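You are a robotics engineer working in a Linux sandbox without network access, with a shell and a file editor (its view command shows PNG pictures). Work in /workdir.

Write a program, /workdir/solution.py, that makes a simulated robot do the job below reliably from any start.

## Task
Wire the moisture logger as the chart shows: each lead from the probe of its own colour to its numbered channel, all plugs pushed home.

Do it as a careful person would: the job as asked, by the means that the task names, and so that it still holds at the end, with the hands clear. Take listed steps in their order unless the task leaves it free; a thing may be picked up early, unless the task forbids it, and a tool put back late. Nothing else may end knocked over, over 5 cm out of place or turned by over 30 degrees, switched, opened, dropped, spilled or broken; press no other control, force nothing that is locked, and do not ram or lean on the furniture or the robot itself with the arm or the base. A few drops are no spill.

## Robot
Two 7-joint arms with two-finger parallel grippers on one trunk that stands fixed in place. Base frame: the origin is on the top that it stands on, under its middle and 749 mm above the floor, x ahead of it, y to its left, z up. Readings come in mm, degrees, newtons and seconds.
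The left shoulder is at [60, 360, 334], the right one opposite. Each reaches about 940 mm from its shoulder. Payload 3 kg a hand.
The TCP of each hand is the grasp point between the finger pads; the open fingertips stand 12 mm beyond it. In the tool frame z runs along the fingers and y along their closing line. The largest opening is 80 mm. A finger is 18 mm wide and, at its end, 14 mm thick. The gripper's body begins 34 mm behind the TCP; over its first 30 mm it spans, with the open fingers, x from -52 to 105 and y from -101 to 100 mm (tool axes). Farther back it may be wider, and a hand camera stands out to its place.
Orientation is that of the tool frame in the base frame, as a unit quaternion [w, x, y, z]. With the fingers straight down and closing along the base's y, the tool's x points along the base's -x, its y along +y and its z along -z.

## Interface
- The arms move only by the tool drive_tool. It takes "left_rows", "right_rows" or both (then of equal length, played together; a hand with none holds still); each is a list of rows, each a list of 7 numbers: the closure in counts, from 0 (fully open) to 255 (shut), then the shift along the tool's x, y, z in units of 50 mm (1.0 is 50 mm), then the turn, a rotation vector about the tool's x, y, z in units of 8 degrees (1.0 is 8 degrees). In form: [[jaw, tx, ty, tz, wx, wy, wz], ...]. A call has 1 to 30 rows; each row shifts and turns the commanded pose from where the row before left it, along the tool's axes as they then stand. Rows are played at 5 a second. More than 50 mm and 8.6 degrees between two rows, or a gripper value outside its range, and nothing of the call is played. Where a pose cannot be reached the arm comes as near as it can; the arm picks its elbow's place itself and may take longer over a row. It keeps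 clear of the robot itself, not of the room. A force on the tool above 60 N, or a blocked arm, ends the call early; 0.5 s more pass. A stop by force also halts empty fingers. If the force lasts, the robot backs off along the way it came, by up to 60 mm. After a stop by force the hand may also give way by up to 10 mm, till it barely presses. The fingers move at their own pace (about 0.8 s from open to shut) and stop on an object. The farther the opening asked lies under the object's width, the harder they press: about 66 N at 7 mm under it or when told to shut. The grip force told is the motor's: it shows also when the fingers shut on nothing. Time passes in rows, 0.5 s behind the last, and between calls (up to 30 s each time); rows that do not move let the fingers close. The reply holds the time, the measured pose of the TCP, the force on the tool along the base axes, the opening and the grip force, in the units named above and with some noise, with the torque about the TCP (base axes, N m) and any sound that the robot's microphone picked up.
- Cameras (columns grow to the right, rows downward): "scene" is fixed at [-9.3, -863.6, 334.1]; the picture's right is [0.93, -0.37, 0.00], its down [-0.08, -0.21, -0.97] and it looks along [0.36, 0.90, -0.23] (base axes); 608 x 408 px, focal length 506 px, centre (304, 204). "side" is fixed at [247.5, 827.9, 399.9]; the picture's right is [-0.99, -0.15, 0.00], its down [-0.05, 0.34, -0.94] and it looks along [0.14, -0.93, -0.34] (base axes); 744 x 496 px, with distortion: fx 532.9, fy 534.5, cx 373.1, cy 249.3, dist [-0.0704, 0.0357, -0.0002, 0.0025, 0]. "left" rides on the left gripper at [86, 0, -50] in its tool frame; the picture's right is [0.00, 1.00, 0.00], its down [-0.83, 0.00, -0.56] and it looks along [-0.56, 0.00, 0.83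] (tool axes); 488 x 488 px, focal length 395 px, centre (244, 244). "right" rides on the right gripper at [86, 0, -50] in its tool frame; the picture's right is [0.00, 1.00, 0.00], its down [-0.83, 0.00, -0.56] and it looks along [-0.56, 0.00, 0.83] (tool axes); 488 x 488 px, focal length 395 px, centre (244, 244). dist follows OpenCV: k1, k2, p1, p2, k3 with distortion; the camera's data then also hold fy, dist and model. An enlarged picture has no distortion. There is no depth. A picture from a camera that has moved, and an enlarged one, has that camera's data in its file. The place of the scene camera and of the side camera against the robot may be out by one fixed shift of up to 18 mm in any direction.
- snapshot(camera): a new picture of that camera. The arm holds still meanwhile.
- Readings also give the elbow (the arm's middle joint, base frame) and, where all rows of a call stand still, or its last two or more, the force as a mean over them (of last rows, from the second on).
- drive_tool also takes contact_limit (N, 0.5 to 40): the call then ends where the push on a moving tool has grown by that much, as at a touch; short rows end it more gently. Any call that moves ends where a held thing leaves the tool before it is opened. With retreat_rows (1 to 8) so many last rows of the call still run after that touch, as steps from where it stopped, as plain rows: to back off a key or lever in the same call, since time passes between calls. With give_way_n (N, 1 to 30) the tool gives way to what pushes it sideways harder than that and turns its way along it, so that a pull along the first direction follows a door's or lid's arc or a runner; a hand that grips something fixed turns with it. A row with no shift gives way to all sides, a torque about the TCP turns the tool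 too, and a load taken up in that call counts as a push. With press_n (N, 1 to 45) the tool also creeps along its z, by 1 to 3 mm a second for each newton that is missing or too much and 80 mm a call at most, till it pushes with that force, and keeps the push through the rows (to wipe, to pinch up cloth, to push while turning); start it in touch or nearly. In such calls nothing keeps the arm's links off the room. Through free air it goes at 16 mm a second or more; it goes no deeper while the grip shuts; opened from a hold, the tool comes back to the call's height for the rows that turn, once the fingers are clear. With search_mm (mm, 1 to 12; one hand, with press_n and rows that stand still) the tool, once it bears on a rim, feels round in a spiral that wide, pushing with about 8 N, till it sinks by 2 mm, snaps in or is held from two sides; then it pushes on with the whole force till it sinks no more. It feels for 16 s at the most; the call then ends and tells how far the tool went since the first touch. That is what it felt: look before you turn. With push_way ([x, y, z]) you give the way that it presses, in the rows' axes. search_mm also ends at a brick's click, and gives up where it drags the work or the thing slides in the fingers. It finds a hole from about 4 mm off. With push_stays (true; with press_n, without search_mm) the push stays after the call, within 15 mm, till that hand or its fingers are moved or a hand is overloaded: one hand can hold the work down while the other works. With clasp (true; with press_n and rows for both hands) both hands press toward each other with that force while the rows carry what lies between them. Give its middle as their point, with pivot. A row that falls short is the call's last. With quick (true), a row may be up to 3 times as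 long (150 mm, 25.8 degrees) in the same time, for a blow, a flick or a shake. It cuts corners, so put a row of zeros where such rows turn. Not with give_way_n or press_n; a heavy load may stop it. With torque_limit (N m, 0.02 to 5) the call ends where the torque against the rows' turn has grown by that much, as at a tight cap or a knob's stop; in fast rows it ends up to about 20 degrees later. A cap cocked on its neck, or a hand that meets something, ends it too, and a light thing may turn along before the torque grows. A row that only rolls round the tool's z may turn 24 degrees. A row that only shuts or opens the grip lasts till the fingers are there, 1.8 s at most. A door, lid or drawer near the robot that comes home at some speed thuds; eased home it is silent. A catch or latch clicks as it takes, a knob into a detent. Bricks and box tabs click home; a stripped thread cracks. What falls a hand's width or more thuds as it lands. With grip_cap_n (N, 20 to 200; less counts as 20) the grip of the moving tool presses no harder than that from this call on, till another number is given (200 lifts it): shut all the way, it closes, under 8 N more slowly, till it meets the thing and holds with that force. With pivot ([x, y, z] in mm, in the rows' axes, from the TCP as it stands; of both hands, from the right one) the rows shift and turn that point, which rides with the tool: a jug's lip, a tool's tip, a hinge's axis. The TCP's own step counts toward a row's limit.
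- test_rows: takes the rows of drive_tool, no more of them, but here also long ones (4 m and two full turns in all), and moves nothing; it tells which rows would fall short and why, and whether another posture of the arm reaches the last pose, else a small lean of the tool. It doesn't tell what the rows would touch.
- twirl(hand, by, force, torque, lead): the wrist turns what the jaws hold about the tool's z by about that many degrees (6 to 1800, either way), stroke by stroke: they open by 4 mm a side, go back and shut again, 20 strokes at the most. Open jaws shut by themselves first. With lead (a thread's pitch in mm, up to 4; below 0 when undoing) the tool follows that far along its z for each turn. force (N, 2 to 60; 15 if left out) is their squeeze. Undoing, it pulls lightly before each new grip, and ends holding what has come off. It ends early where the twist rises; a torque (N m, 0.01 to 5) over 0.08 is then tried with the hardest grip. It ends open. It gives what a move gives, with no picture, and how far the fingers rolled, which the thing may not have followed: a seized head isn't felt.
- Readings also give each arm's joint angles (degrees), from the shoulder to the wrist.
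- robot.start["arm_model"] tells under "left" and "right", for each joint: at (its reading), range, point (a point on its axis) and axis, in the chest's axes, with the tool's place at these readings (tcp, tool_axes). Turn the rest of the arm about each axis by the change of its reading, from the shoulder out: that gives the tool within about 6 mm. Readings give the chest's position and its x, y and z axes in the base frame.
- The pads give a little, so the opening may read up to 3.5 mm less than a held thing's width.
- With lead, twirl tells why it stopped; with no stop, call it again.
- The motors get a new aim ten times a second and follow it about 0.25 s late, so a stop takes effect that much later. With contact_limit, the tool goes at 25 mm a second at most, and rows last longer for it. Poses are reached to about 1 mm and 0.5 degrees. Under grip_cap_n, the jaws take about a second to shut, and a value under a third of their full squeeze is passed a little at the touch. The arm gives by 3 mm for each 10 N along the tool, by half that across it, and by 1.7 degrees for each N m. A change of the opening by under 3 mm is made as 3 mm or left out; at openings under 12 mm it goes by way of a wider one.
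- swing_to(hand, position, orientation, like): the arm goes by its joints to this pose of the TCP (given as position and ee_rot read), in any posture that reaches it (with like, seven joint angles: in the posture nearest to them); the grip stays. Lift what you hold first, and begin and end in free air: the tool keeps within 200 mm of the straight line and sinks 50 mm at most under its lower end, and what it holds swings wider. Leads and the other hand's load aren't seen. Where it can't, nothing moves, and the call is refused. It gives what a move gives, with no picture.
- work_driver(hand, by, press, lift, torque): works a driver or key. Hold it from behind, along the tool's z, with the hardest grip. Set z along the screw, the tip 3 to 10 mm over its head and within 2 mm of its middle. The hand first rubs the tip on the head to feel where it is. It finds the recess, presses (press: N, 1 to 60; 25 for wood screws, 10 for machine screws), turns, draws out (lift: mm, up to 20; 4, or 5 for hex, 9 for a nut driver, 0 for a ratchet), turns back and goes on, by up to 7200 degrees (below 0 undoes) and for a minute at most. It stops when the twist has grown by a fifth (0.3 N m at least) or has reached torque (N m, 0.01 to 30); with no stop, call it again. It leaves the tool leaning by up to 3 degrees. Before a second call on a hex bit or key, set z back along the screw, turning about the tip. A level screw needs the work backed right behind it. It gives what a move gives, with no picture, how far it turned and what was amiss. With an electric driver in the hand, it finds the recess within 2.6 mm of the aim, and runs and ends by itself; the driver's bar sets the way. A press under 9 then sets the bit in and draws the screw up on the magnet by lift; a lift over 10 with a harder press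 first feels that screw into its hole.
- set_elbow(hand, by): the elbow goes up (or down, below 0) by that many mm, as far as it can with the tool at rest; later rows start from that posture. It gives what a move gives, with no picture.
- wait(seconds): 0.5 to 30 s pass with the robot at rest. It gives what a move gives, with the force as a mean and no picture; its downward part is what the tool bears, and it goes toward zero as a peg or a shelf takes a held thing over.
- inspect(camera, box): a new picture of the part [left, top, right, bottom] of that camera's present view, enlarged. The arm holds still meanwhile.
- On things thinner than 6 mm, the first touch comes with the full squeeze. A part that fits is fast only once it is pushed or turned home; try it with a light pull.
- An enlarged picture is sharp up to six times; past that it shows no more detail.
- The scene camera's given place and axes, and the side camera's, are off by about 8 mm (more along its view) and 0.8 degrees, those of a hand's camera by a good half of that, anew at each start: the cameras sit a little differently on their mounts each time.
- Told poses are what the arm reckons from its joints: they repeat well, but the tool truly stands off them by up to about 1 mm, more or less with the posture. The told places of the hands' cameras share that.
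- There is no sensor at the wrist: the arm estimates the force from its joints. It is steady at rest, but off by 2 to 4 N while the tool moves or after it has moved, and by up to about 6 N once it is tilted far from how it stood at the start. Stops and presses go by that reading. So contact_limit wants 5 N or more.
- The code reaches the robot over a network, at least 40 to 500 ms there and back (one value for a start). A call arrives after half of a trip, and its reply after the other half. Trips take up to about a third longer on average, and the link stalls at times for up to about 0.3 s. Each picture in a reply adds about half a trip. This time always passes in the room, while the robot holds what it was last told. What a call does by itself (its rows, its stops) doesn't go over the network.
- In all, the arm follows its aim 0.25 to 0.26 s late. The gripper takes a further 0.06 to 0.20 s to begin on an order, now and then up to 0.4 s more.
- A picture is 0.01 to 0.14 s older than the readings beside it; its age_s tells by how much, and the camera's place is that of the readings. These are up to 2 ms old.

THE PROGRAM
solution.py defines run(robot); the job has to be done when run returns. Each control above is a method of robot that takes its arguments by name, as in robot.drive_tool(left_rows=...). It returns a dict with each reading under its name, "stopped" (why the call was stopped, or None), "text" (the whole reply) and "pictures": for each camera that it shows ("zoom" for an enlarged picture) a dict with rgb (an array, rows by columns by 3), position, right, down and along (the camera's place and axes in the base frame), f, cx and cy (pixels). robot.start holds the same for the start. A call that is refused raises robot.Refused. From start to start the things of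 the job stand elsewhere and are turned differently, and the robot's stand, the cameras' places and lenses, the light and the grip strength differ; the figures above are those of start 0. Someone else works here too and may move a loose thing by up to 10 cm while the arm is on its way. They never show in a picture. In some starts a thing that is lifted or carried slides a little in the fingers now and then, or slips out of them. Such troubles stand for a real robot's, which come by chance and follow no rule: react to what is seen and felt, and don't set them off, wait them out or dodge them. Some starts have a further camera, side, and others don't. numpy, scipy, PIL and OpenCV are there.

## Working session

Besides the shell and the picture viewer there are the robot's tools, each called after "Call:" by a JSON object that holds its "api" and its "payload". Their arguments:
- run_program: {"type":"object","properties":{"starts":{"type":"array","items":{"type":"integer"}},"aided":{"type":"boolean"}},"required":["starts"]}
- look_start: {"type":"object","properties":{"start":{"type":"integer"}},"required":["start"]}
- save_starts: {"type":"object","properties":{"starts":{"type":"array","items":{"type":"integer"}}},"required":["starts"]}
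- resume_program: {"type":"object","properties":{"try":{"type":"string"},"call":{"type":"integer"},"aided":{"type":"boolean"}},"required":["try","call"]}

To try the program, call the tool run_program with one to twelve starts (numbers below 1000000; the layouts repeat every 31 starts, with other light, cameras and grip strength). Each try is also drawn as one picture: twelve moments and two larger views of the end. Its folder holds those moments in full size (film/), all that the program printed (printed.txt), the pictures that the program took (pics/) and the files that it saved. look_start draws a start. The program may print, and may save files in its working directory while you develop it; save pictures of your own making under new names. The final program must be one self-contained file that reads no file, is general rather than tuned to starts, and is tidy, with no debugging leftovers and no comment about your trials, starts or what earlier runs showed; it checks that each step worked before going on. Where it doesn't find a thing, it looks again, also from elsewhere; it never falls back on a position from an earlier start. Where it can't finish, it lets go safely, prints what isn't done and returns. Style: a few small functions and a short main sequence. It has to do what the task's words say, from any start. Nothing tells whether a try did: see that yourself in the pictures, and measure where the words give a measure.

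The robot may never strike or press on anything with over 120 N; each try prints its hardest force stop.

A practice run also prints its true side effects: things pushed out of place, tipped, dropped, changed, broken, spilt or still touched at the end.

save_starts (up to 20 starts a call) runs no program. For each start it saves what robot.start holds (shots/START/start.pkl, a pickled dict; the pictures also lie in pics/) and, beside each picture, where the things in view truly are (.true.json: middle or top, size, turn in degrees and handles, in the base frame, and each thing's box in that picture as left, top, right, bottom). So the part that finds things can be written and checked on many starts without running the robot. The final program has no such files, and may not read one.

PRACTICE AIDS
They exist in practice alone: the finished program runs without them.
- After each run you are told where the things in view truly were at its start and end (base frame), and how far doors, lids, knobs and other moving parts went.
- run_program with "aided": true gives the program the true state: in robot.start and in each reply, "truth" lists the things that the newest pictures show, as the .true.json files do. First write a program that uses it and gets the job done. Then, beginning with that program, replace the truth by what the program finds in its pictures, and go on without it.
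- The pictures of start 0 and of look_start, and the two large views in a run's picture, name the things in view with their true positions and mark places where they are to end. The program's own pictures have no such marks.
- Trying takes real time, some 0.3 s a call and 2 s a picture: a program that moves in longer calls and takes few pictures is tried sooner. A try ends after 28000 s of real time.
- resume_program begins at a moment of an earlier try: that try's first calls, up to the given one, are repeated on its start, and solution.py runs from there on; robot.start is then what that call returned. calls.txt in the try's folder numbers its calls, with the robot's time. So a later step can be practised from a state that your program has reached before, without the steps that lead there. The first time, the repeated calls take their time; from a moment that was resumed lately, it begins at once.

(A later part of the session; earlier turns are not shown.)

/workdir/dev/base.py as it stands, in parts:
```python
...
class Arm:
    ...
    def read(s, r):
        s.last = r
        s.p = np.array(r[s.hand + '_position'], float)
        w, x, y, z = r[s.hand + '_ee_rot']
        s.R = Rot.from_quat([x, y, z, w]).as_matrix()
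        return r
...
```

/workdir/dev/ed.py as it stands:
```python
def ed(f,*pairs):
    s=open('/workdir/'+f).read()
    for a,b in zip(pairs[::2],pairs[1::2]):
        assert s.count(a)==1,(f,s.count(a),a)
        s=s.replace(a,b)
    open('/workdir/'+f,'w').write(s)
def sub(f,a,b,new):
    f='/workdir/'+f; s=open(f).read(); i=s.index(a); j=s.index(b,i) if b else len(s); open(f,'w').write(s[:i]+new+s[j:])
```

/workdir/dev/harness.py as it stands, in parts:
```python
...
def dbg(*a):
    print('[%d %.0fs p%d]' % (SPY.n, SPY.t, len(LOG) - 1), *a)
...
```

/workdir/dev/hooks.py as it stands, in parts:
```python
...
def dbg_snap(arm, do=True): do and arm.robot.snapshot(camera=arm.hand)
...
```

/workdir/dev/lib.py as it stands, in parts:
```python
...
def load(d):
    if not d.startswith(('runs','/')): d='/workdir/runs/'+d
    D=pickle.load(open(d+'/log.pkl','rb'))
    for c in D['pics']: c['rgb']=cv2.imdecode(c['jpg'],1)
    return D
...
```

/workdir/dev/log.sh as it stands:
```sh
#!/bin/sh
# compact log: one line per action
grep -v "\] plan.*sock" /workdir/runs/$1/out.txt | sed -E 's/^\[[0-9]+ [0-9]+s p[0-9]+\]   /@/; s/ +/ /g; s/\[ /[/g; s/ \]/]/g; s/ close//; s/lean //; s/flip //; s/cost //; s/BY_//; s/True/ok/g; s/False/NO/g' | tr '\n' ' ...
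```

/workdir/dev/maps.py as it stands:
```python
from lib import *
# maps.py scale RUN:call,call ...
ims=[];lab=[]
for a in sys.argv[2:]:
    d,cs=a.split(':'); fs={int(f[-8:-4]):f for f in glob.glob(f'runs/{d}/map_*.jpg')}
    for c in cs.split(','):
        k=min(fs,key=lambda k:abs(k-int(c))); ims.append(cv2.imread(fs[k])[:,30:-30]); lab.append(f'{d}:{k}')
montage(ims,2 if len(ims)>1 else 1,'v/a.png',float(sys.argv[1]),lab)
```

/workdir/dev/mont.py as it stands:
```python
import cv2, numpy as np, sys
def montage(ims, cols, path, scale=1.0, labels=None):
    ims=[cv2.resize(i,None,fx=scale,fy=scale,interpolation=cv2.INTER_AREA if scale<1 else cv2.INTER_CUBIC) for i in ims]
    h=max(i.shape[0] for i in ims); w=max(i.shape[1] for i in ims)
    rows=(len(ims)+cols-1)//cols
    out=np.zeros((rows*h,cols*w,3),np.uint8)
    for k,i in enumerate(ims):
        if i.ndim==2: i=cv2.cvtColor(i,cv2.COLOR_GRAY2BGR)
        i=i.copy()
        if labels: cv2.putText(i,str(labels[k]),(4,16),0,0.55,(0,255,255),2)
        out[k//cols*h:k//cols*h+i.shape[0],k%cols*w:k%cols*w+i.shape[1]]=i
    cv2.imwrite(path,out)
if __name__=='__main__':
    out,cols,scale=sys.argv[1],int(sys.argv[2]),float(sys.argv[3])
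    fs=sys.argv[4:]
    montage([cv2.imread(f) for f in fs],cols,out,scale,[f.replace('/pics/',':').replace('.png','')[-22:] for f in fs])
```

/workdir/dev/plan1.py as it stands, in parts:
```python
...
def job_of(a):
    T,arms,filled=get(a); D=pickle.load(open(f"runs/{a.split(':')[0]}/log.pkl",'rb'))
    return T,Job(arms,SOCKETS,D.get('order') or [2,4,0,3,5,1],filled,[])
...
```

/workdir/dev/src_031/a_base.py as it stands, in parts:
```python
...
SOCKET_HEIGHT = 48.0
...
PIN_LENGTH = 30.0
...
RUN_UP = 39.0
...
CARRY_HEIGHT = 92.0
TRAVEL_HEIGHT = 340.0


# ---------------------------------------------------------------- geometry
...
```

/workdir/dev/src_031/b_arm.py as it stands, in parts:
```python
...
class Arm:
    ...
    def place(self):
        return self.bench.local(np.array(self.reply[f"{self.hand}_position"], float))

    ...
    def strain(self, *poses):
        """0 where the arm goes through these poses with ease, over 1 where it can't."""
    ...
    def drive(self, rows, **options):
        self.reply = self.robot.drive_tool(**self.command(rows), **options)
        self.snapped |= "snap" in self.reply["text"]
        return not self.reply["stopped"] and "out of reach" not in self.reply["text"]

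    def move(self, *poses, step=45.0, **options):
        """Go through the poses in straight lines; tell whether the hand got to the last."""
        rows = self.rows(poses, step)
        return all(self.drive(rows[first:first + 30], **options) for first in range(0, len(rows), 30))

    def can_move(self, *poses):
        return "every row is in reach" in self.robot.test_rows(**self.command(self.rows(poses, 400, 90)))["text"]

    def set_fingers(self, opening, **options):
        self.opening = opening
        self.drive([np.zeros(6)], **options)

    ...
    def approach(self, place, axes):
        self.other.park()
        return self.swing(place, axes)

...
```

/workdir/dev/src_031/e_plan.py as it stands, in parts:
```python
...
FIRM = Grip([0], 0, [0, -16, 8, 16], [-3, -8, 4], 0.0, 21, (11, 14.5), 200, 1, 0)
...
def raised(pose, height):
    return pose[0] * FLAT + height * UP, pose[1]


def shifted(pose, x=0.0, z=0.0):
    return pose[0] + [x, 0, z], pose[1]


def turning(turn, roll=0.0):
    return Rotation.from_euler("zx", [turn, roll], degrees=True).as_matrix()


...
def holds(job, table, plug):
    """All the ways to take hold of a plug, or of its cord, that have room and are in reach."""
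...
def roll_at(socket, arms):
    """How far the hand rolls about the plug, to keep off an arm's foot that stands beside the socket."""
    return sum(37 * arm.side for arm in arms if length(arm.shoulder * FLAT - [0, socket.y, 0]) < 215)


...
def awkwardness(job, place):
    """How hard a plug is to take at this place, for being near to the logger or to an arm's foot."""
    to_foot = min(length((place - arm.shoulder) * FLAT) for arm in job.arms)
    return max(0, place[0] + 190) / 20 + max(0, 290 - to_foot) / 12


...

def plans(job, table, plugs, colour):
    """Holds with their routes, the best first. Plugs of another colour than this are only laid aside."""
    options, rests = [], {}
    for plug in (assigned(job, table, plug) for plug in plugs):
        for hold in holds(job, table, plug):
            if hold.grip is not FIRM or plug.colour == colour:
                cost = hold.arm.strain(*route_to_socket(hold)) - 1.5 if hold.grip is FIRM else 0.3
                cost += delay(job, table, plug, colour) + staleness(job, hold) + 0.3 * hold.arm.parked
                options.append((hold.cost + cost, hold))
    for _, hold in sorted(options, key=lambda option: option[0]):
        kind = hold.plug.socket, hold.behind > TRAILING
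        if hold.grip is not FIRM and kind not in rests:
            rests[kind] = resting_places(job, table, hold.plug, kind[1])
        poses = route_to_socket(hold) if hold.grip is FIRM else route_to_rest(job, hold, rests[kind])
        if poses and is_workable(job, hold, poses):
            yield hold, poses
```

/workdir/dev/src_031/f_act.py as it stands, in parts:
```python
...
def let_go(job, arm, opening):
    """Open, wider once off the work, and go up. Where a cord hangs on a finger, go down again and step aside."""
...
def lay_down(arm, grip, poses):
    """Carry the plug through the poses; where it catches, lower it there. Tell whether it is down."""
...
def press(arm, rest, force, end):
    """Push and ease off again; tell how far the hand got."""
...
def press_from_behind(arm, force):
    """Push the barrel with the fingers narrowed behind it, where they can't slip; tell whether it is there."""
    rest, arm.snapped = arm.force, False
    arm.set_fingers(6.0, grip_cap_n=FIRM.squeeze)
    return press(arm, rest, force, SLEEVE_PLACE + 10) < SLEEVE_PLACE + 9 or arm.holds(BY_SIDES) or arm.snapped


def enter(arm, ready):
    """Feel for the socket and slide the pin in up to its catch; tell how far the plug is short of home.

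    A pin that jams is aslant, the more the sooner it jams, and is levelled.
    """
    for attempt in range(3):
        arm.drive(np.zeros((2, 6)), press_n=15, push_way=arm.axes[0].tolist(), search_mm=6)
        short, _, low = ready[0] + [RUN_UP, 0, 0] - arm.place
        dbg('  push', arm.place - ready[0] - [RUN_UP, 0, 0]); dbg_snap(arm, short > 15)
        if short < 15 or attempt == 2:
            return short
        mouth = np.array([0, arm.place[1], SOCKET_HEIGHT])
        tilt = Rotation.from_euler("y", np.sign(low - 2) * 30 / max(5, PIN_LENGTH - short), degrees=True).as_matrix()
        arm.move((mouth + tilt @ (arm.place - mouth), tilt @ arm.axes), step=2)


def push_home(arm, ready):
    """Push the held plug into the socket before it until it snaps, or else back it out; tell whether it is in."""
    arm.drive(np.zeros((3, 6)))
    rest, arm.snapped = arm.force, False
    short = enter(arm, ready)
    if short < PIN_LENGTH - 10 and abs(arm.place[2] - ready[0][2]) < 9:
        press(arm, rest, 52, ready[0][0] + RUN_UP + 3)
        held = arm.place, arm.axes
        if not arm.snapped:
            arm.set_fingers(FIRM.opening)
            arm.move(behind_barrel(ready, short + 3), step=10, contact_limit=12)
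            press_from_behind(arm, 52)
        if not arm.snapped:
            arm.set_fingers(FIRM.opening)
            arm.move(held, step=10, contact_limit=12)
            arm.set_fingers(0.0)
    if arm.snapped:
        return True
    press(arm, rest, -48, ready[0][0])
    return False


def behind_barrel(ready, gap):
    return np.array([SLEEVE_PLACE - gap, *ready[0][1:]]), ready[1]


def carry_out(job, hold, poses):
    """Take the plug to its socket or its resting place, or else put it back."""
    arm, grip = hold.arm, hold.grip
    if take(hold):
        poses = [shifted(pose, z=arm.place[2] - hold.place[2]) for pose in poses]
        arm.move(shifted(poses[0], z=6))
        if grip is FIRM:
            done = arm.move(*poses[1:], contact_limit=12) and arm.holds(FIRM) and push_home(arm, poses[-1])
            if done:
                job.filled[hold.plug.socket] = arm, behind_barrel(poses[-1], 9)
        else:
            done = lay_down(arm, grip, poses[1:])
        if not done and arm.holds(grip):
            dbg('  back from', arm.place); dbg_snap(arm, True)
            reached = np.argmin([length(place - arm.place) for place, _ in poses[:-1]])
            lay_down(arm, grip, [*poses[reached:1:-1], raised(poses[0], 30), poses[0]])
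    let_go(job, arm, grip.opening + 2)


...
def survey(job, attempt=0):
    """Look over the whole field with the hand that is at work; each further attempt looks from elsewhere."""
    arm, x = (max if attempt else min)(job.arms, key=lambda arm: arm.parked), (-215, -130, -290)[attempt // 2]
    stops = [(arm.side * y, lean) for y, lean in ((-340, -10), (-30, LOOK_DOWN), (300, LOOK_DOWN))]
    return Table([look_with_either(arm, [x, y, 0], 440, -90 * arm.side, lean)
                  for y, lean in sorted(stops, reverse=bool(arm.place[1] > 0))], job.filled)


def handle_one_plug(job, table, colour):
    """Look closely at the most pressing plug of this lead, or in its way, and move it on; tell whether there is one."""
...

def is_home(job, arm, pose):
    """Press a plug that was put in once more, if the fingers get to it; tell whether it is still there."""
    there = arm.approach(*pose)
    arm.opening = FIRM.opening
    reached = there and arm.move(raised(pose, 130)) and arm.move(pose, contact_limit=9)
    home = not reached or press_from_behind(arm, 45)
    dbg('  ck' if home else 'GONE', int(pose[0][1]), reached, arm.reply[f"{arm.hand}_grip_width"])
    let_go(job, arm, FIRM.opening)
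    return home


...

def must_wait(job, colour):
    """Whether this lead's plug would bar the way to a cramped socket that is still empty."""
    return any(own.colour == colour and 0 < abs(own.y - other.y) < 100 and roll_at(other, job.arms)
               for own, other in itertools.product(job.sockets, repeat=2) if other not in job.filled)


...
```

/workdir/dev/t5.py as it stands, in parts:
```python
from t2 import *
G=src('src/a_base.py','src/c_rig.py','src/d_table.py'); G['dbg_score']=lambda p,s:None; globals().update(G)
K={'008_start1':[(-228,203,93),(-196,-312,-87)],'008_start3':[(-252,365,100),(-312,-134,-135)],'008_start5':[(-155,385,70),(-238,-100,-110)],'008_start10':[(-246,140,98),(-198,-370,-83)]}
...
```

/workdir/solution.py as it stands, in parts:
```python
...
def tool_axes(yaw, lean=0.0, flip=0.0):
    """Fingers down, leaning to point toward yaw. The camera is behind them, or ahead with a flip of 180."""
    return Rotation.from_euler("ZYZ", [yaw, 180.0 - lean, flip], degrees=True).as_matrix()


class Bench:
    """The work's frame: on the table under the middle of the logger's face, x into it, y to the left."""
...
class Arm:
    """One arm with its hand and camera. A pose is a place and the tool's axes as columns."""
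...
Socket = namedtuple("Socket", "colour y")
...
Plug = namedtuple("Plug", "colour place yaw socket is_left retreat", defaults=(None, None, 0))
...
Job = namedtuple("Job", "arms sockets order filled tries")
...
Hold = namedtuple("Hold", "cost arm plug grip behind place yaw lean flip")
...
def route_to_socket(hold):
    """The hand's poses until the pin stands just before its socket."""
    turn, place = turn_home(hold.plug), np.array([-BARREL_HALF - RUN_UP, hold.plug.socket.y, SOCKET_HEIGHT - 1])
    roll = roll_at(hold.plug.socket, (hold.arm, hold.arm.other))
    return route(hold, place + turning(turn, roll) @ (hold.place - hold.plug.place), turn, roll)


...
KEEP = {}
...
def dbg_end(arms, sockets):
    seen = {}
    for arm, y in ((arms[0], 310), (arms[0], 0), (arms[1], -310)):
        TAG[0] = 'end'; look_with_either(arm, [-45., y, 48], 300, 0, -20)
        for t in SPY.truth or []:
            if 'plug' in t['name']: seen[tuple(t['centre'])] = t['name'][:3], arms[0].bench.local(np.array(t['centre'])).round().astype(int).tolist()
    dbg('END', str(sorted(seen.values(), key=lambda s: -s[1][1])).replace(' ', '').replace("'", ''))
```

View /workdir/v/a.png

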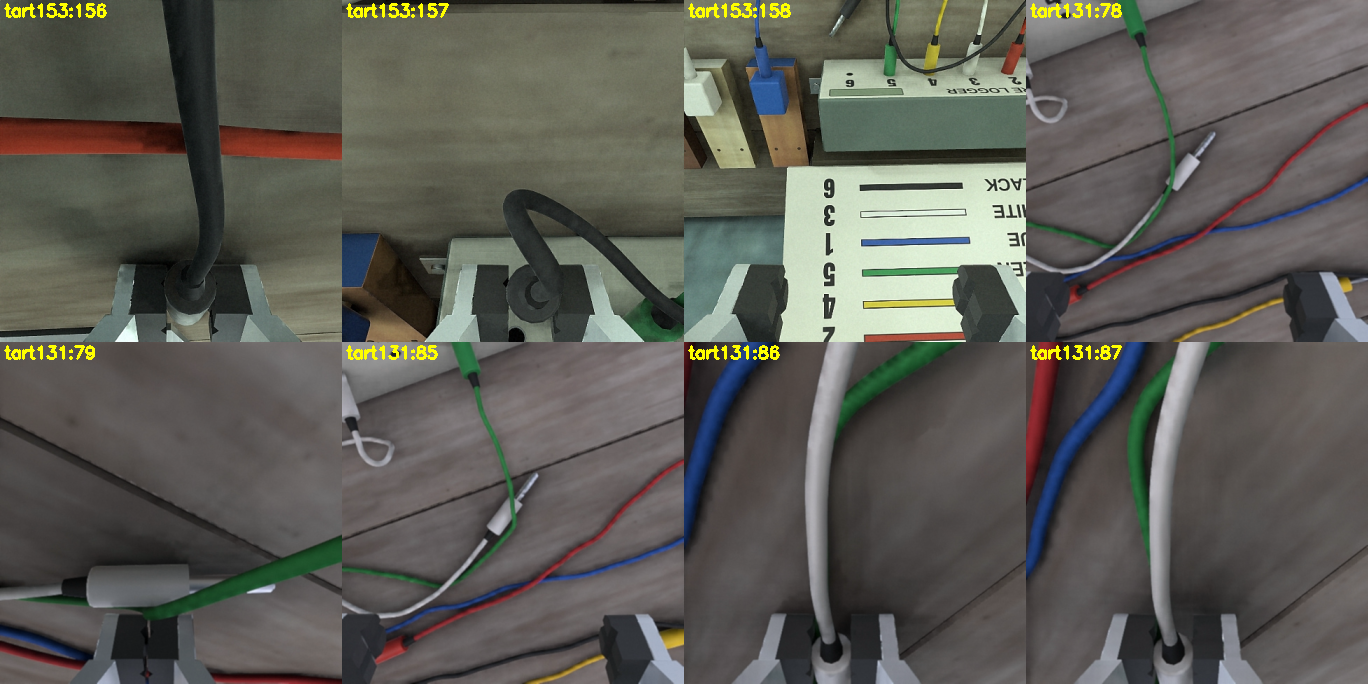

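```bash
cd /workdir; cat dev/why2.py; for r in 025 029 031; do for f in runs/${r}_*; do sh dev/log.sh $(basename $f) | grep -E "push [^p]*push" | sed -E "s/.*(red|yellow|green|blue|white|black) (\S+) FIRM (\S+ \S+ \S+).*took \[[^]]*\]/$(basename $f | cut -c1-3,10-) \1 \2 \3/; s/drape.*//" | cut -c1-170; done; done
```

```text
from plan1 import *
# why2.py RUN:call:colour
for a in sys.argv[1:]:
    T,job=job_of(a); print(a,[x.shoulder[:2].round() for x in job.arms])
    for p in T.plugs:
        if 'rygbwk'[p.colour]!=a.split(':')[2]: continue
        p=assigned(job,T,p); C=Counter(); R={t:resting_places(job,T,p,t) for t in (False,True)}
        print(' plug',p.place.round(),round(p.yaw),p.socket.y,'turn',round(turn_home(p)),'rests',len(R[False]),len(R[True]),'cord',*['%d(%d,%d)'%(b,*q[:2]) for b,q,y in T.trace_cord(p)][::4])
        for h in holds(job,T,p):
            if h.grip is FIRM:
                r=route_to_socket(h); w,v=parts(h.arm,*r,shifted(r[-1],x=RUN_UP)); why='%s'%w if v>=1 else 'ok' if is_workable(job,h,r) else 'unclear'
            else: why='ok' if route_to_rest(job,h,R[h.behind>TRAILING][::4]) else 'no'
            C[NAMES[id(h.grip)]+str(h.behind or ''),h.arm.hand[0],why]+=1
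        print('  ',*['%s%s:%s'%(k[0].replace('BY_','').replace('CORD',''),*k[1:]) for k,v in sorted(C.items())][:24])
02514 blue (-223,-122,-59) left 8 0 12.6 push [-16. 0.4 0.4] push [-10.1 -0.3 -0.9] press -1.8 [-25. 3. 1.] ok
02515 yellow (-308,-38,-173) left 16 0 12.9 push [-22.6 0.7 3.6] push [-18.3 1. -1.7] push [-12.6 0.2 -4.2] press -3.2 [-30. 1. 1.] ok
02518 blue (-172,-168,-118) left 8 0 13.1 push [-17.7 -0.2 0.7] push [-12.4 0.8 -0.7] press -2.4 [-32. 0. 0.] ok
02518 green (-174,180,25) right 8 0 13.1 push [-19.9 -0.2 -0.2] push [-11.4 -0.3 -2.6] press -2.6 [-31. -2. 0.] ok
02519 green (-170,299,137) right 8 0 12.7 push [-20. -0.1 1.7] push [-14.9 -0. 0.6] press -5.0 [-23. -1. 1.] ok
02524 white (-190,-216,-57) left 16 0 12.4 push [-21.9 0.3 2.2] push [-0.1 0.1 -2.3] press -3.1 [-5. 3. 0.] ok
02524 green (-170,20,81) right 16 0 12.8 push [-20.8 0.2 -3.8] push [1.8 0.3 0.2] press -1.1 [-7. -2. 1.] ok
02524 blue (-160,211,69) right 16 0 12.8 push [-22.5 0.4 3.1] push [-0.5 0.3 -2.5] press -3.5 [-6. -2. 1.] ok
02525 green (-228,133,81) right 8 0 12.9 push [-15.8 -0.6 0.5] push [-11.1 -0.9 -0.5] press -2.3 [-47. -4. 3.] ok
02525 green (-135,-61,-93) left 16 0 12.9 push [-16.1 0.7 1.3] push [-12.2 0.6 0.2] press -3.0 [-39. 1. 1.] ok
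02525 blue (-223,151,143) right 16 0 12.5 push [-18.1 -0.2 1.2] push [-12.3 0.5 -1.4] press -3.5 [-29. -3. 1.] ok
02926 red (-199,-302,-62) left 8 180 12.5 push [-21.7 0.9 3.8] push [-15.9 0.2 -1.3] push [0.7 -0. -2.5] press -2.3 [-8. 2. 0.] ok
02932 white (-205,-204,-21) left -16 0 12.5 push [-23.3 0.2 2.8] push [-10.9 -0.1 -4.] press -3.5 [-20. 1. 2.] ok
02934 yellow (-209,-271,-137) right 16 180 13.0 push [-21.4 0.4 2.1] push [-0.3 -0.5 -1.4] press -3.3 [-8. -2. 1.] ok
02936 red (-174,-84,-85) right 16 180 12.7 push [-18.7 0.4 1.7] push [-10.8 0.1 -0.5] press -1.9 [-30. -1. -0.] ok
02941 white (-250,-183,-73) right 16 180 12.8 push [-20.8 -0.8 -4.4] push [-11.2 -0.7 -1.] press -2.3 [-39. 1. 0.] ok
02941 blue (-204,-232,-137) right 16 180 12.6 push [-23.2 0.2 3.] push [-16.4 0.6 -0.9] push [-11.7 0. -1.6] press -3.8 [-26. -1. -3.] ok
02948 green (-139,-341,-72) right 8 180 12.5 push [-21. -0. 2.2] push [-8.5 -0.2 -1.4] press -3.0 [-18. -0. -0.] ok
02948 black (-347,204,113) right 16 0 12.5 push [-18.6 -0.3 -1.3] push [-13.4 -0.9 0.] press -3.3 [-34. -2. 2.] ok
02951 blue (-139,-424,-41) right 8 0 12.5 push [-20.5 0.7 2.1] push [-16.6 0.1 -0.7] push [-10.8 0.1 -2.] press -1.9 [-35. -1. -0.] ok
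02951 black (-300,331,100) right 16 0 12.5 push [-15.1 -0.3 1.7] push [-11.4 -0.8 0.5] press -2.4 [-38. -0. 2.] ok
02951 black (-165,36,-16) right -16 0 12.8 push [-29.1 -2.1 4.8] push [-2.1 -2.9 12.2] press -4.9 [-49. 0. 5.] NO press 1.9 [-2. -0. 0.] NO
02956 red (-245,169,47) left 0 180 12.6 push [-19.5 0.6 1.3] push [-11.7 -0.5 -1.9] press -1.8 [-27. 1. 1.] ok
02956 black (-200,318,83) right 16 0 12.6 push [-15.4 1.2 0.] push [-12.5 1.2 -0.5] press -3.6 [-24. -1. -0.] ok
031124 green (-127,-1,-67) right 8 180 12.8 push [-23.3 -0.6 3.1] push [-11.8 -0.2 -2.] press -3.9 [-28. -1. 2.] ok 
031124 blue (-202,159,98) right 16 0 12.6 push [-18.7 -0.3 1.3] push [-12. -0.4 -0.6] press -3.8 [-24. -2. 2.] ok 
031125 green (-153,81,23) left 8 0 12.6 push [-18.6 -1.2 1.4] push [-11.1 -0.6 -0.7] press -1.5 [-34. -1. 2.] ok 
031125 green (-130,-6,-99) right 8 180 12.6 push [-18.5 -0.7 0.3] push [-17.7 -0.3 -2.] push [-17. 0.6 -1.2] press -2.8 [-27. -2. 2.] ok 
031125 yellow (-266,-109,-139) right 16 180 12.3 push [-16. -1. 1.] push [-13.2 -0.5 -0.9] press -3.3 [-30. 1. 0.] ok 
031127 green (-253,147,174) right 8 0 12.8 push [-16.7 0.4 0.5] push [-15.5 0.7 0.2] push [-14.8 0.5 0.2] press -6.8 [-39. -3. 3.] ok 
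031127 blue (-189,-185,-80) left 16 0 12.7 push [-22. -0.2 -2.1] push [-11.7 -0.5 2.] press -2.8 [-27. 5. 1.] ok 
031127 yellow (-202,-252,-127) left 16 0 13.0 push [-22.5 -0.3 2.2] push [-11.9 -1. -2.] press -3.3 [-25. 2. 1.] ok 
031128 green (-204,301,77) right 8 0 12.9 push [-22.1 -0.6 3.2] push [-14.6 1.3 -2.] press -2.5 [-42. -3. 2.] ok 
031134 white (-164,80,65) right 8 180 13.0 push [-21.7 0.5 2.5] push [1.1 0.4 -2.9] press -1.9 [-5. -2. -0.] ok 
031151 green (-154,339,128) right 16 0 12.4 push [-21.5 0.1 2.6] push [-10.8 0.2 -2.6] press -1.3 [-22. -1. -0.] ok 
031151 white (-123,300,50) right 16 0 12.7 push [-21. 0.2 1.8] push [-13.1 0.2 -1.1] press -2.9 [-30. -1. 1.] ok 
031153 black (-203,343,160) right 16 0 13.1 push [-24.3 3.4 -6.6] push [9.6 4. 0.9] press 6.6 [-2. 2. 0.] NO press 1.5 [1. -0. -2.] NO press -2.1 [-0. 1. 0.] NO 
```

```bash
cd /workdir; timeout 500 python3 dev/why2.py 031_start131:437:w | cut -c1-250 | head -20; cat dev/lib.py
```

```text
031_start131:437:w [array([-398.,  479.]), array([-446., -239.])]
 plug [-142.  -55.    6.] -58 -310 turn 58 rests 350 372 cord 45(-165,-16) 105(-187,39) 165(-173,94) 225(-121,124) 285(-63,121) 345(-23,83)
   195l:no 195r:no 240l:no 240r:no 255l:no 255r:no
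import pickle,sys,cv2,glob,numpy as np,runpy
sys.path.insert(0,'/workdir/dev')
from mont import montage
np.set_printoptions(precision=1,suppress=True,linewidth=200)
def load(d):
    if not d.startswith(('runs','/')): d='/workdir/runs/'+d
    D=pickle.load(open(d+'/log.pkl','rb'))
    for c in D['pics']: c['rgb']=cv2.imdecode(c['jpg'],1)
    return D
def src(*files):
    g={'dbg':lambda *a:None}
    exec(compile(''.join(open(f).read() for f in files),'x','exec'),g); return g
def up(c): return np.ascontiguousarray(c['rgb'][::-1,::-1,::-1])
```

```bash
cd /workdir; sh dev/log.sh 031_start130 | grep blue | sed 's/drape.*//' | cut -c1-150 | head -16; for s in 126 134; do sh dev/log.sh 031_start$s | grep HOOKED | cut -c1-400; done; python3 dev/maps.py 0.5 031_start130:520,690,720,790,850,1000 031_start131:236,267,303
```

```text
[467 895s p97] 6 6 blue (-55,-379,-99) ENDS right 18 0 3.2 -> (-200,-120) sock -221 took [0.5 -0.4 -0.5] 32.6 laid NO [1.6 -0.9 1.6] 32.6 
[508 985s p105] 6 6 blue (-217,-112,-122) ENDS left 0 0 2.5 -> (-200,-40) sock -221 took [-0. -0.2 2.3] 32.6 laid ok [0.8 -2.2 2.3] 32.6 
[539 1049s p112] 6 6 blue (-221,-42,-128) SIDES left 0 0 2.9 -> (-305,-40) sock -221 took [0.2 -0.2 4.8] 12.5 laid ok [1.2 0.2 2.4] 12.5 
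[570 1116s p119] 6 6 blue (-316,-46,-85) ENDS left 18 0 2.7 -> (-215,40) sock -221 took [0.8 -1. 0.2] 32.6 laid NO [-0.1 -0.9 13.2] 32.6 
[603 1184s p127] 6 6 blue (-230,54,150) ENDS left 0 0 2.7 -> (-200,0) sock 120 took [0.2 0.9 5.] 10.2 
[632 1234s p134] 6 6 blue (-230,58,145) FIRM left 8 180 0.2 -> (-59,120) sock 120 took [-0.4 -0.3 0.6] 12.8 push [1. -0.7 1.5] press -2.0 [-8. -0. 1.]
[668 1310s p141] 7 5 blue (-236,14,-142) SIDES left 0 0 2.9 -> (-215,120) sock -221 took [0.6 -0.9 5.] 12.5 laid ok [-0. -0.4 2.2] 12.5 
[700 1379s p148] 7 5 blue (-236,113,-126) ENDS right 0 180 2.5 -> (-230,200) sock -221 took [0.8 0.4 1.9] 32.6 laid ok [-0.7 0.6 2.7] 32.6 
[731 1447s p155] 7 5 blue (-239,179,-127) SIDES right 0 180 2.9 -> (-215,280) sock -221 took [0.2 0. 4.7] 12.5 laid ok [-0.7 0.5 1.] 12.5 
[762 1512s p162] 7 5 blue (-211,264,-125) ENDS right 18 0 2.7 -> (-200,200) sock -221 took [-0.2 0.3 0.7] 32.6 laid ok [0.5 -0.1 2.7] 32.6 
[793 1578s p169] 7 5 blue (-222,201,-122) ENDS right 0 180 2.6 -> (-305,100) sock -221 took [-0.2 0.3 2.] 32.6 laid ok [0.3 0.6 2.7] 32.6 
[824 1646s p176] 7 5 blue (-315,95,-75) SIDES right 0 180 3.3 -> (-320,180) sock -221 took [0.2 -0.2 4.6] 12.5 laid ok [0.4 0.8 0.8] 12.5 
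[855 1709s p183] 7 5 blue (-309,180,-103) SIDES right 16 0 3.4 -> (-230,120) sock -221 took [0.5 0.6 3.4] 12.5 laid ok [-0. -0.1 2.] 12.5 
[886 1774s p190] 7 5 blue (-247,123,-112) SIDES right 0 180 2.9 -> (-215,40) sock -221 took [-0.2 -0. 5.2] 12.5 laid ok [-0.3 -0.7 3.] 12.5 
[917 1838s p197] 7 5 blue (-243,48,-101) ENDS right 0 180 2.6 -> (-200,-40) sock -221 took [0. -0.4 2.] 32.6 laid ok [0.2 0.1 2.6] 32.6 
[949 1909s p204] 7 5 blue (-246,-39,-76) ENDS left 0 180 2.5 -> (-305,-120) sock -221 took [0.3 -0.2 2.] 32.6 laid ok [0.1 -0.2 1.5] 32.6 
[329 708s p71] 2 10 white (-74,-321,-86) ENDS right 18 180 2.9 -> (-155,-360) sock -310 took [1. 0.4 -0.] 32.7 laid ok [0.3 -0.1 1.] 32.7 drape 0.0257 0.0084 0.0013 HOOKED [0. 0. 0.] [-121.7 -369.4 340.5] [-1.5 0.7 -0.3] drape 0.0000 0.0000 0.0000
[406 902s p86] 4 8 white (-114,-195,-78) SIDES left 0 180 2.1 -> (-245,-200) sock -310 took [0. 0. 0.5] 13.0 laid NO [-0.2 0.3 62.1] 13.0 back from [-245.2 -199.7 74.6] laid ok [-0.5 0. 0.8] 13.0 drape 0.0335 0.0132 0.0030 HOOKED [0. 0. 0.] [-114. -194.9 339.7] [1.2 -0.2 -0.1] drape 0.1184 0.0626 0.0163 HOOKED [0. 70. 0.] [-115. -124.3 340.] [1. -0.2 0.5] drape 0.0000 0.0000 0.0000
```

View /workdir/v/a.png

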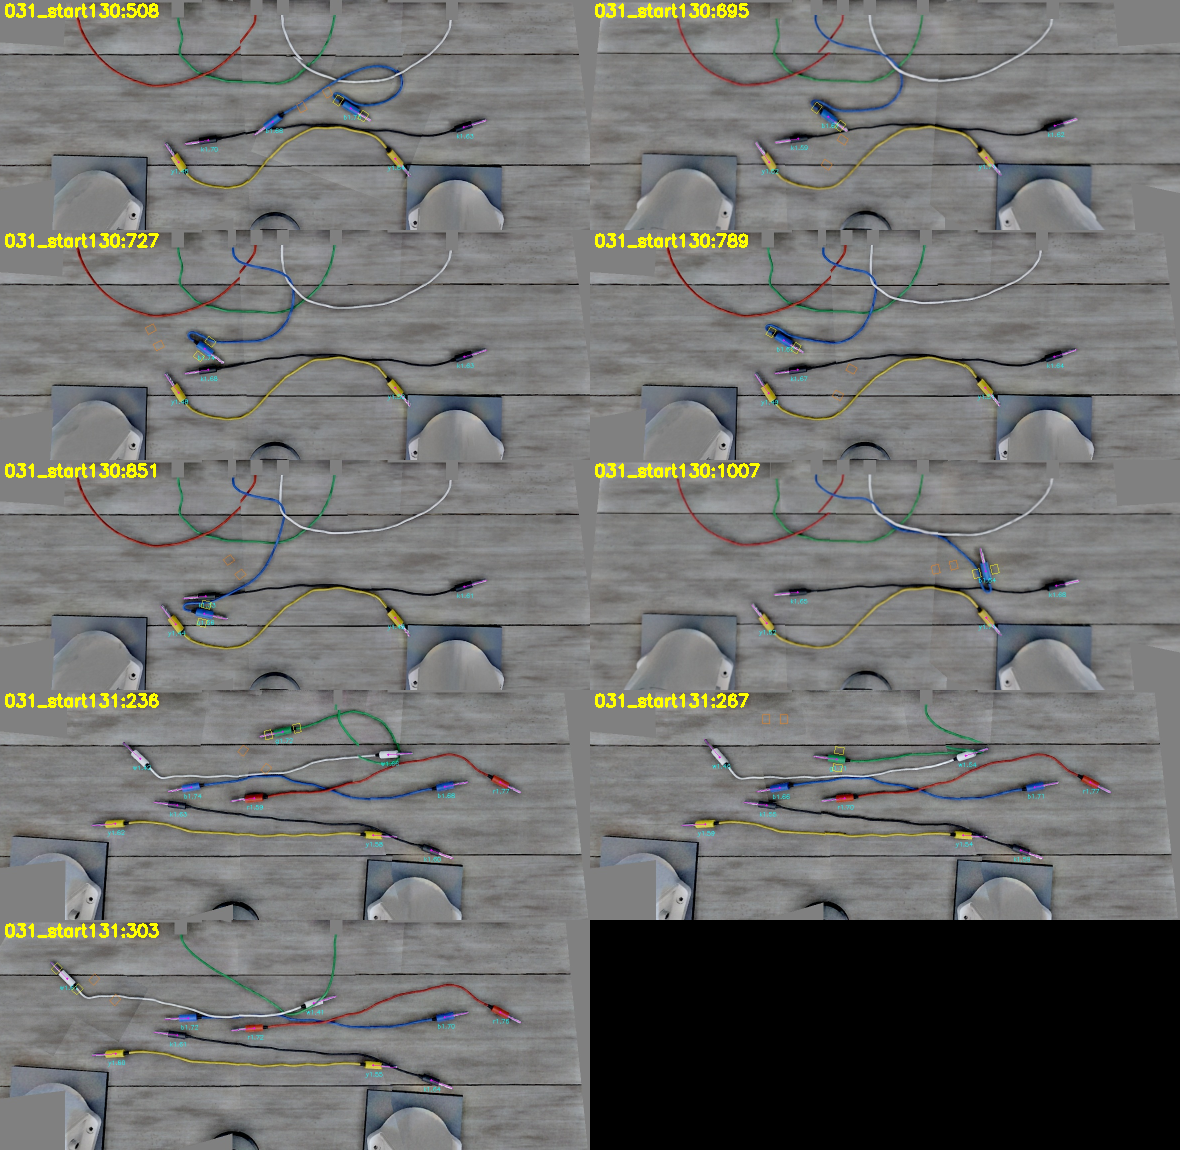

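```bash
cd /workdir; python3 - <<'E'
import sys; sys.path.insert(0,'dev')
from ed import *
ed('src/a_base.py','TRAVEL_HEIGHT = 340.0\n','TRAVEL_HEIGHT = 340.0\nDANGLING_HEIGHT = 560.0\n')
ed('src/e_plan.py','''def plans(job, table, plugs, colour):''','''def routes_from_socket(job, socket):
    """Routes that lift a lead by its plug in this socket until it dangles and lay it out straight, the best first."""
    arm, ready = job.filled[socket]
    options = []
    for x, y, turn in itertools.product((-260, -230, -200), range(-160, 161, 80), (90, 45, 0)):
        axes = turning(-arm.side * turn) @ turning(0, -roll_at(socket, job.arms)) @ ready[1]
        ends = np.array([[x, y + 230 * arm.side, DANGLING_HEIGHT], [x, y - 260 * arm.side, 15]])
        poses = [ready, shifted(ready, -70, 45), *((end, axes) for end in ends)]
        cost = sum(awkwardness(job, end) for end in ends) + abs(y) / 300 + x / 100 - turn / 90
        options.append((cost + 4 * arm.strain(*poses) ** 2, poses))
    return [poses for _, poses in sorted(options, key=lambda option: option[0])]


def plans(job, table, plugs, colour):''')
sub('src/f_act.py','def enter(arm, ready):','def behind_barrel','''def enter(arm, ready):
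    """Feel for the socket and slide the pin in up to its catch; tell how far the plug is short of home.

    A pin that jams is aslant, the more the sooner it jams, and is levelled. One that strays has missed the socket.
    """
    for attempt in range(3):
        arm.drive(np.zeros((2, 6)), press_n=15, push_way=arm.axes[0].tolist(), search_mm=6)
        short, aside, low = ready[0] + [RUN_UP, 0, 0] - arm.place
        dbg('  push', arm.place - ready[0] - [RUN_UP, 0, 0]); dbg_snap(arm, short > 15)
        if np.hypot(aside, low) > 5 + attempt:
            return RUN_UP
        if short < 15 or attempt == 2:
            return short
        mouth = np.array([0, arm.place[1], SOCKET_HEIGHT])
        tilt = Rotation.from_euler("y", np.sign(low - 2) * 30 / max(5, PIN_LENGTH - short), degrees=True).as_matrix()
        arm.move((mouth + tilt @ (arm.place - mouth), tilt @ arm.axes), step=2)


def push_home(arm, ready):
    """Push the held plug into the socket before it until it snaps, or else back it out; tell whether it is in."""
    arm.drive(np.zeros((3, 6)))
    rest, arm.snapped = arm.force, False
    short = enter(arm, ready)
    if short < PIN_LENGTH - 10:
        press(arm, rest, 52, ready[0][0] + RUN_UP + 3)
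        held = arm.place, arm.axes
        if not arm.snapped:
            arm.set_fingers(FIRM.opening)
            arm.move(behind_barrel(ready, short + 3), step=10, contact_limit=12)
            press_from_behind(arm, 52)
        if not arm.snapped:
            arm.set_fingers(FIRM.opening)
            arm.move(held, step=10, contact_limit=12)
            arm.set_fingers(0.0)
    if arm.snapped:
        return True
    pull_out(arm, rest, ready)
    return False


def pull_out(arm, rest, ready):
    return press(arm, rest, -50, ready[0][0]) < ready[0][0] + 7 and arm.holds(FIRM)


''')
ed('src/f_act.py','arm, behind_barrel(poses[-1], 9)','arm, poses[-1]')
sub('src/f_act.py','def is_home(job, arm, pose):','def must_wait','''def reach_in(arm, pose):
    """Lower the open fingers over a plug that is in its socket; tell whether they got there."""
    there = arm.approach(*pose)
    arm.opening = FIRM.opening
    return there and arm.move(raised(pose, 130)) and arm.move(pose, contact_limit=9)


def is_home(job, arm, ready):
    """Press a plug that was put in once more, if the fingers get to it; tell whether it is still there."""
    reached = reach_in(arm, behind_barrel(ready, 9))
    home = not reached or press_from_behind(arm, 45)
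    dbg('  ck' if home else 'GONE', int(ready[0][1]), reached, arm.reply[f"{arm.hand}_grip_width"])
    let_go(job, arm, FIRM.opening)
    return home


def lay_out_anew(job, socket):
    """Pull a plug out again, to lift the lead's other end from where the fingers can't use it."""
    arm, ready = job.filled[socket]
    if reach_in(arm, shifted(ready, x=RUN_UP)):
        rest = arm.force
        poses = next((poses for poses in routes_from_socket(job, socket) if arm.can_move(*poses)), None)
        arm.set_fingers(0.0, grip_cap_n=FIRM.squeeze)
        dbg('ANEW', arm.hand, round(socket.y), arm.reply[f"{arm.hand}_grip_width"], poses and (poses[2][0], poses[3][0])); dbg_snap(arm)
        if poses and arm.holds(FIRM) and pull_out(arm, rest, ready):
            del job.filled[socket]
            lay_down(arm, FIRM, poses)
    let_go(job, arm, FIRM.opening + 2)


def wire_lead(job, colour):
    """Clear other plugs out of a lead's way, and plug in both of its ends; begin anew if the second won't go."""
    idle = effort = 0
    for _ in range(26):
        wired = [socket for socket in job.filled if socket.colour == colour]
        if len(wired) == 2 or idle == 6:
            return
        if wired and effort + 2 * idle >= 6:
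            lay_out_anew(job, wired[0])
            effort = 0
        idle = 0 if handle_one_plug(job, survey(job, idle), colour) else idle + 1
        effort += len(wired)


''')
E
timeout 100 sh dev/build.sh
python3 - <<'E'
import pickle
for r,c in (('124',422),('131',437),('153',837)):
    D=pickle.load(open(f'/workdir/runs/031_start{r}/log.pkl','rb')); print(r,[(int(c),round(y)) for c,y in D['tables'][c]['filled']],D['order'])
E
sh dev/tr.sh 031_start131 426 430 100; sh dev/tr.sh 031_start131 343 346 150; cat dev/plan1.py | head -30
```

```text
unused ['os']
124 [(2, 220), (2, -72), (0, 72)] [2, 0, 4, 3, 5, 1]
131 [(2, -72), (2, 220), (4, 24)] [2, 4, 0, 3, 5, 1]
153 [(4, 24), (4, -310), (2, -72), (2, 220), (0, 400), (0, 72), (3, 120), (3, -220), (1, 310), (1, -24), (5, -120)] [4, 2, 0, 3, 1, 5]
426 1006 snapshot None wire_lead/handle_one_plug/let_go/is_draped/picture  pic 88
427 1009 left wire_lead/handle_one_plug/let_go/is_draped/picture/set_fingers posit=[340,-134,332] ft
428 1009 snapshot None wire_lead/handle_one_plug/let_go/is_draped/picture  pic 89
429 1012 swing_to left wire_lead/survey/look/swing/swing_once posit=[343,-212,332] ft_fo=[1,1,-0] gr
430 1013 left wire_lead/survey/look/picture/set_fingers posit=[344,-212,332] ft_fo=[1,0,0] grip_=79 
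343 789 right wire_lead/handle_one_plug/move posit=[307,323,14] ft_fo=[-0,-0,0] grip_=13 joint=[63,53,7,92,0,19,-22]
344 813 right wire_lead/handle_one_plug/move posit=[428,-72,50] ft_fo=[-1,-1,-0] grip_=13 joint=[71,24,-26,148,13,-3,30]
345 815 right wire_lead/handle_one_plug/push_home posit=[428,-72,50] ft_fo=[-1,-1,-0] grip_=13 joint=[71,24,-26,148,13,-3,30]
346 822 right wire_lead/handle_one_plug/push_home/enter posit=[457,-69,49] ft_fo=[-1,-0,0] grip_=13 joint=[66,26,-24,144,12,-0,29] the right tool went
from why import *
# plan1.py RUN:call[:colour]
def job_of(a):
    T,arms,filled=get(a); D=pickle.load(open(f"runs/{a.split(':')[0]}/log.pkl",'rb'))
    return T,Job(arms,SOCKETS,D.get('order') or [2,4,0,3,5,1],filled,[])
def tell(h,r): return '%s%s %d %s%s %s l%d f%d -> %s t%d'%('rygbwk'[h.plug.colour],h.plug.place[:2].round(),h.plug.yaw,NAMES[id(h.grip)],h.behind or '',h.arm.hand[0],h.lean,h.flip,r[-1][0][:2].round(),Rotation.from_matrix(r[-1][1]@r[0][1].T).as_rotvec(degrees=True)[2])
if __name__=='__main__':
  for a in sys.argv[1:]:
    T,job=job_of(a); t=time.time()
    c='rygbwk'.index(a.split(':')[2]) if a.count(':')>1 else next(c for c in job.order if sum(s.colour==c for s in job.filled)<2)
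    n=sum(any(overhung(job,k,p.place) for k in job.order[:job.order.index(p.colour)]) for p in T.plugs)
    print(a,''.join('rygbwk'[c] for c in job.order),'blockers',n)
    for p in T.plugs:
        if p.colour==c or overhung(job,c,p.place):
            t=time.time(); x=next(plans(job,T,[p],c),None); print('   ',tell(*x) if x else ('NONE','rygbwk'[p.colour],p.place.round(),round(p.yaw)),'cost %.1f delay %.1f retreat %d'%(x[0].cost,delay(job,T,x[0].plug,c),x[0].plug.retreat) if x else '','%.0fs'%(time.time()-t))
```

```bash
cd /workdir; cat > dev/mkres.py <<'E'
from lib import *
import re
# mkres.py RUN:call:expr ... : solution.py that resumes each RUN at the call (a drive call before a survey) and evaluates expr with job
S=pickle.load(open('shots/0/start.pkl','rb')); cases={}
for a in sys.argv[1:]:
    run,call,expr=a.split(':',2); call=int(call)
    D=pickle.load(open(f'runs/{run}/log.pkl','rb'))
    tr=[l.split() for l in open(f'runs/{run}/trace.txt')]
    l=[l for l in tr if int(l[0])<=call and l[2]=='drive_tool' and 'is_draped' in l[4]][-1]; call,t=int(l[0]),float(l[1])
    k=min(k for k in D['tables'] if k>call); seats={}
    for m in re.finditer(r'\[(\d+) .*close .* FIRM +(\w+) lean (\S+) flip (\S+) .* sock (\S+)',open(f'runs/{run}/out.txt').read()):
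        if int(m[1])<call: seats[int(m[5])]=(m[2],int(m[3]),int(m[4]))
    cases[t]=dict(bench=(D['bench'][0].tolist(),float(D['bench'][1])),mounts=[D['mounts'][h].tolist() for h in ('left','right')],order=D['order'],filled={round(y):seats[round(y)] for c,y in D['tables'][k]['filled']},expr=expr)
    print(run,'call',call,cases[t]['filled'])
s=''.join(open(f).read() for f in sorted(glob.glob('src/*.py')))+f'''
def run(robot):
    cases={cases}; C=cases[min(cases,key=lambda t:abs(t-robot.start['t']))]
    robot.start.setdefault("arm_model",{ {h:{'point':[list(map(float,S['arm_model'][h]['point'][0]))]} for h in ('left','right')} })
    bench=Bench(*C['bench']); L,R=Arm(robot,"left",bench),Arm(robot,"right",bench); L.other,R.other=R,L
    L.mount,R.mount=np.array(C['mounts'])
    KEEP.update(bench=(bench.origin, bench.yaw), mounts=dict(left=L.mount,right=R.mount),order=C['order'])
    job=Job([L,R],SOCKETS,C['order'],{{}},[])
    for y,(h,lean,flip) in C['filled'].items():
        s=min(SOCKETS,key=lambda s:abs(s.y-y)); arm=L if h=='left' else R
        hold=Hold(0,arm,Plug(s.colour,np.array([-200.,0,6]),0,s,True),FIRM,0,np.array([-203,0,abs(tool_axes(0,lean,flip)[2])@[9,0,12]]),0,lean,flip)
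        job.filled[s]=arm,route_to_socket(hold)[-1]
    try: eval(C['expr'])
    except Caught as e: print(e)
    dbg_end(job.arms,SOCKETS)
SOCKETS=[Socket(c,y) for c,y in enumerate((400,310,220,-220,-310,-400))]+[Socket(c,y) for c,y in enumerate((72,-24,-72,120,24,-120))]
'''
open('solution.py','w').write(s+''.join(open(f'dev/{f}.py').read() for f in ('harness','draw','hooks')))
E
python3 dev/mkres.py '031_start124:422:wire_lead(job,0)' '031_start131:437:wire_lead(job,4)' '031_start153:837:wire_lead(job,5)' '031_start130:790:(lay_out_anew(job,Socket(3,120)),wire_lead(job,3))'
python3 - <<'E'
import sys; sys.path.insert(0,'/workdir/dev')
from plan1 import *
for a in ('031_start124:422','031_start131:437','031_start153:837','031_start125:86'):
    T,job=job_of(a); job=job._replace(filled={})
    for arm in job.arms:
      for flip in (0,180):
        s=SOCKETS[6]; job.filled[s]=arm,(np.array([-59,72,55.]),tool_axes(0,16,flip))
        r=routes_from_socket(job,s)[0]; print(a,arm.hand,flip,r[2][0],r[3][0],round(Rotation.from_matrix(r[-1][1]@r[0][1].T).as_rotvec(degrees=True)[2]),'%.2f'%arm.strain(*r))
E
```

```text
031_start124 call 412 {220: ('right', 16, 0), -72: ('right', 8, 180), 72: ('left', 16, 0)}
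031_start131 call 427 {-72: ('right', 8, 180), 220: ('right', 8, 0), 24: ('right', 16, 0)}
031_start153 call 827 {24: ('right', 16, 0), -310: ('right', 8, 180), -72: ('right', 8, 180), 220: ('right', 8, 0), 400: ('right', 16, 0), 72: ('left', 16, 0), 120: ('left', 16, 180), -220: ('left', 16, 0), 310: ('right', 16, 0), -24: ('left', 16, 0), -120: ('right', 16, 0)}
031_start130 call 779 {221: ('right', 16, 0), -72: ('left', 16, 0), 400: ('left', 0, 180), 72: ('left', 16, 0), -311: ('left', 16, 0), 24: ('right', 16, 0), 120: ('left', 8, 180)}
031_start124:422 left 0 [-200.  150.  560.] [-200. -340.   15.] -90 0.42
031_start124:422 left 180 [-200.  150.  560.] [-200. -340.   15.] -45 0.42
031_start124:422 right 0 [-200. -390.  560.] [-200.  100.   15.] 90 0.00
031_start124:422 right 180 [-200. -390.  560.] [-200.  100.   15.] 0 0.71
031_start131:437 left 0 [-200.  230.  560.] [-200. -260.   15.] -90 0.40
031_start131:437 left 180 [-200.  230.  560.] [-200. -260.   15.] -45 0.68
031_start131:437 right 0 [-200. -390.  560.] [-200.  100.   15.] 90 0.23
031_start131:437 right 180 [-200. -230.  560.] [-200.  260.   15.] 0 0.42
031_start153:837 left 0 [-200.  230.  560.] [-200. -260.   15.] -90 0.38
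031_start153:837 left 180 [-200.  230.  560.] [-200. -260.   15.] -45 0.65
031_start153:837 right 0 [-200. -390.  560.] [-200.  100.   15.] 90 0.27
031_start153:837 right 180 [-200. -310.  560.] [-200.  180.   15.] 0 0.79
031_start125:86 left 0 [-200.  310.  560.] [-200. -180.   15.] -90 0.65
031_start125:86 left 180 [-200.  230.  560.] [-200. -260.   15.] 0 1.62
031_start125:86 right 0 [-200. -230.  560.] [-200.  260.   15.] 90 1.25
031_start125:86 right 180 [-200. -230.  560.] [-200.  260.   15.] 90 1.25
```

Call:
{"api": "resume_program", "payload": {"try": "031_start131", "call": 427, "aided": true}}

```text
start 131: the program ran to its end; ended at 1816 s after 296 calls; force stops 0; side effects: none; picture: runs/032_start131/film.png
truly, at the start (base frame, mm): red lead middle [334.0, -187.0, -5.0]; red plug middle [315.0, 79.0, 0.0], turned 12.0 degrees; red plug middle [341.0, -453.0, 0.0], turned -176.0 degrees; yellow lead middle [198.0, -10.0, -5.0]; yellow plug middle [196.0, 257.0, 0.0], turned -173.0 degrees; yellow plug middle [208.0, -278.0, 0.0], turned 0.0 degrees; green lead middle [456.0, -179.0, -5.0]; green plug middle [405.0, 82.0, 0.0], turned -163.0 degrees; green plug middle [444.0, -441.0, 0.0], turned -16.0 degrees; blue lead middle [296.0, -152.0, -5.0]; blue plug middle [278.0, 111.0, 0.0], turned -166.0 degrees; blue plug middle [318.0, -414.0, 0.0], turned 16.0 degrees; white lead middle [362.0, -101.0, -5.0]; white plug middle [369.0, 152.0, 0.0], turned -41.0 degrees; white plug middle [379.0, -368.0, 0.0], turned -176.0 degrees; black lead middle [225.0, -131.0, -2.0]
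truly, at the end (base frame, mm): red lead middle [347.0, -263.0, -5.0]; red plug middle [264.0, -13.0, 0.0], turned 29.0 degrees; red plug middle [318.0, -511.0, 0.0], turned 154.0 degrees; yellow lead middle [198.0, -10.0, -5.0]; yellow plug middle [196.0, 257.0, 0.0], turned -173.0 degrees; yellow plug middle [208.0, -278.0, 0.0], turned 0.0 degrees; green lead middle [366.0, -54.0, 20.0]; green plug middle [467.0, 127.0, 41.0], turned -86.0 degrees; green plug middle [487.0, -164.0, 41.0], turned -87.0 degrees; blue lead middle [276.0, -149.0, -5.0]; blue plug middle [275.0, 118.0, 0.0], turned 176.0 degrees; blue plug middle [253.0, -416.0, 0.0], turned -3.0 degrees; white lead middle [411.0, -247.0, 26.0]; white plug middle [480.0, -69.0, 41.0], turned -86.0 degrees; white plug middle [504.0, -402.0, 41.0], turned 94.0 degrees; black lead middle [224.0, -131.0, -2.0]
```

Call:
{"api": "resume_program", "payload": {"try": "031_start124", "call": 412, "aided": true}}

```text
start 124: the program ran to its end; ended at 1600 s after 290 calls; force stops 0; side effects: none; picture: runs/033_start124/film.png
truly, at the start (base frame, mm): red lead middle [428.0, -107.0, -6.0]; red plug middle [364.0, 152.0, -2.0], turned 20.0 degrees; red plug middle [435.0, -371.0, -2.0], turned 168.0 degrees; yellow lead middle [198.0, -21.0, -6.0]; yellow plug middle [171.0, 242.0, -2.0], turned -173.0 degrees; yellow plug middle [248.0, -283.0, -2.0], turned 8.0 degrees; green lead middle [435.0, 75.0, -6.0]; green plug middle [368.0, 326.0, -2.0], turned -150.0 degrees; green plug middle [498.0, -184.0, -2.0], turned 18.0 degrees; blue lead middle [318.0, -96.0, -6.0]; blue plug middle [282.0, 169.0, -2.0], turned -172.0 degrees; blue plug middle [357.0, -361.0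, -2.0], turned 8.0 degrees; white lead middle [356.0, -68.0, -4.0]; white plug middle [324.0, 171.0, -2.0], turned -27.0 degrees; white plug middle [424.0, -307.0, -2.0], turned 169.0 degrees; black lead middle [247.0, 12.0, -6.0]
truly, at the end (base frame, mm): red lead middle [349.0, 237.0, 8.0]; red plug middle [432.0, 418.0, 39.0], turned 97.0 degrees; red plug middle [472.0, 92.0, 39.0], turned 97.0 degrees; yellow lead middle [196.0, -19.0, -6.0]; yellow plug middle [170.0, 242.0, -2.0], turned -173.0 degrees; yellow plug middle [247.0, -281.0, -2.0], turned 9.0 degrees; green lead middle [377.0, 95.0, 19.0]; green plug middle [454.0, 239.0, 39.0], turned 96.0 degrees; green plug middle [489.0, -51.0, 39.0], turned -83.0 degrees; blue lead middle [316.0, -102.0, -6.0]; blue plug middle [248.0, 156.0, -2.0], turned -169.0 degrees; blue plug middle [367.0, -365.0, -2.0], turned 15.0 degrees; white lead middle [336.0, -68.0, -4.0]; white plug middle [182.0, 149.0, -2.0], turned 31.0 degrees; white plug middle [428.0, -312.0, -2.0], turned -173.0 degrees; black lead middle [247.0, 12.0, -6.0]
```

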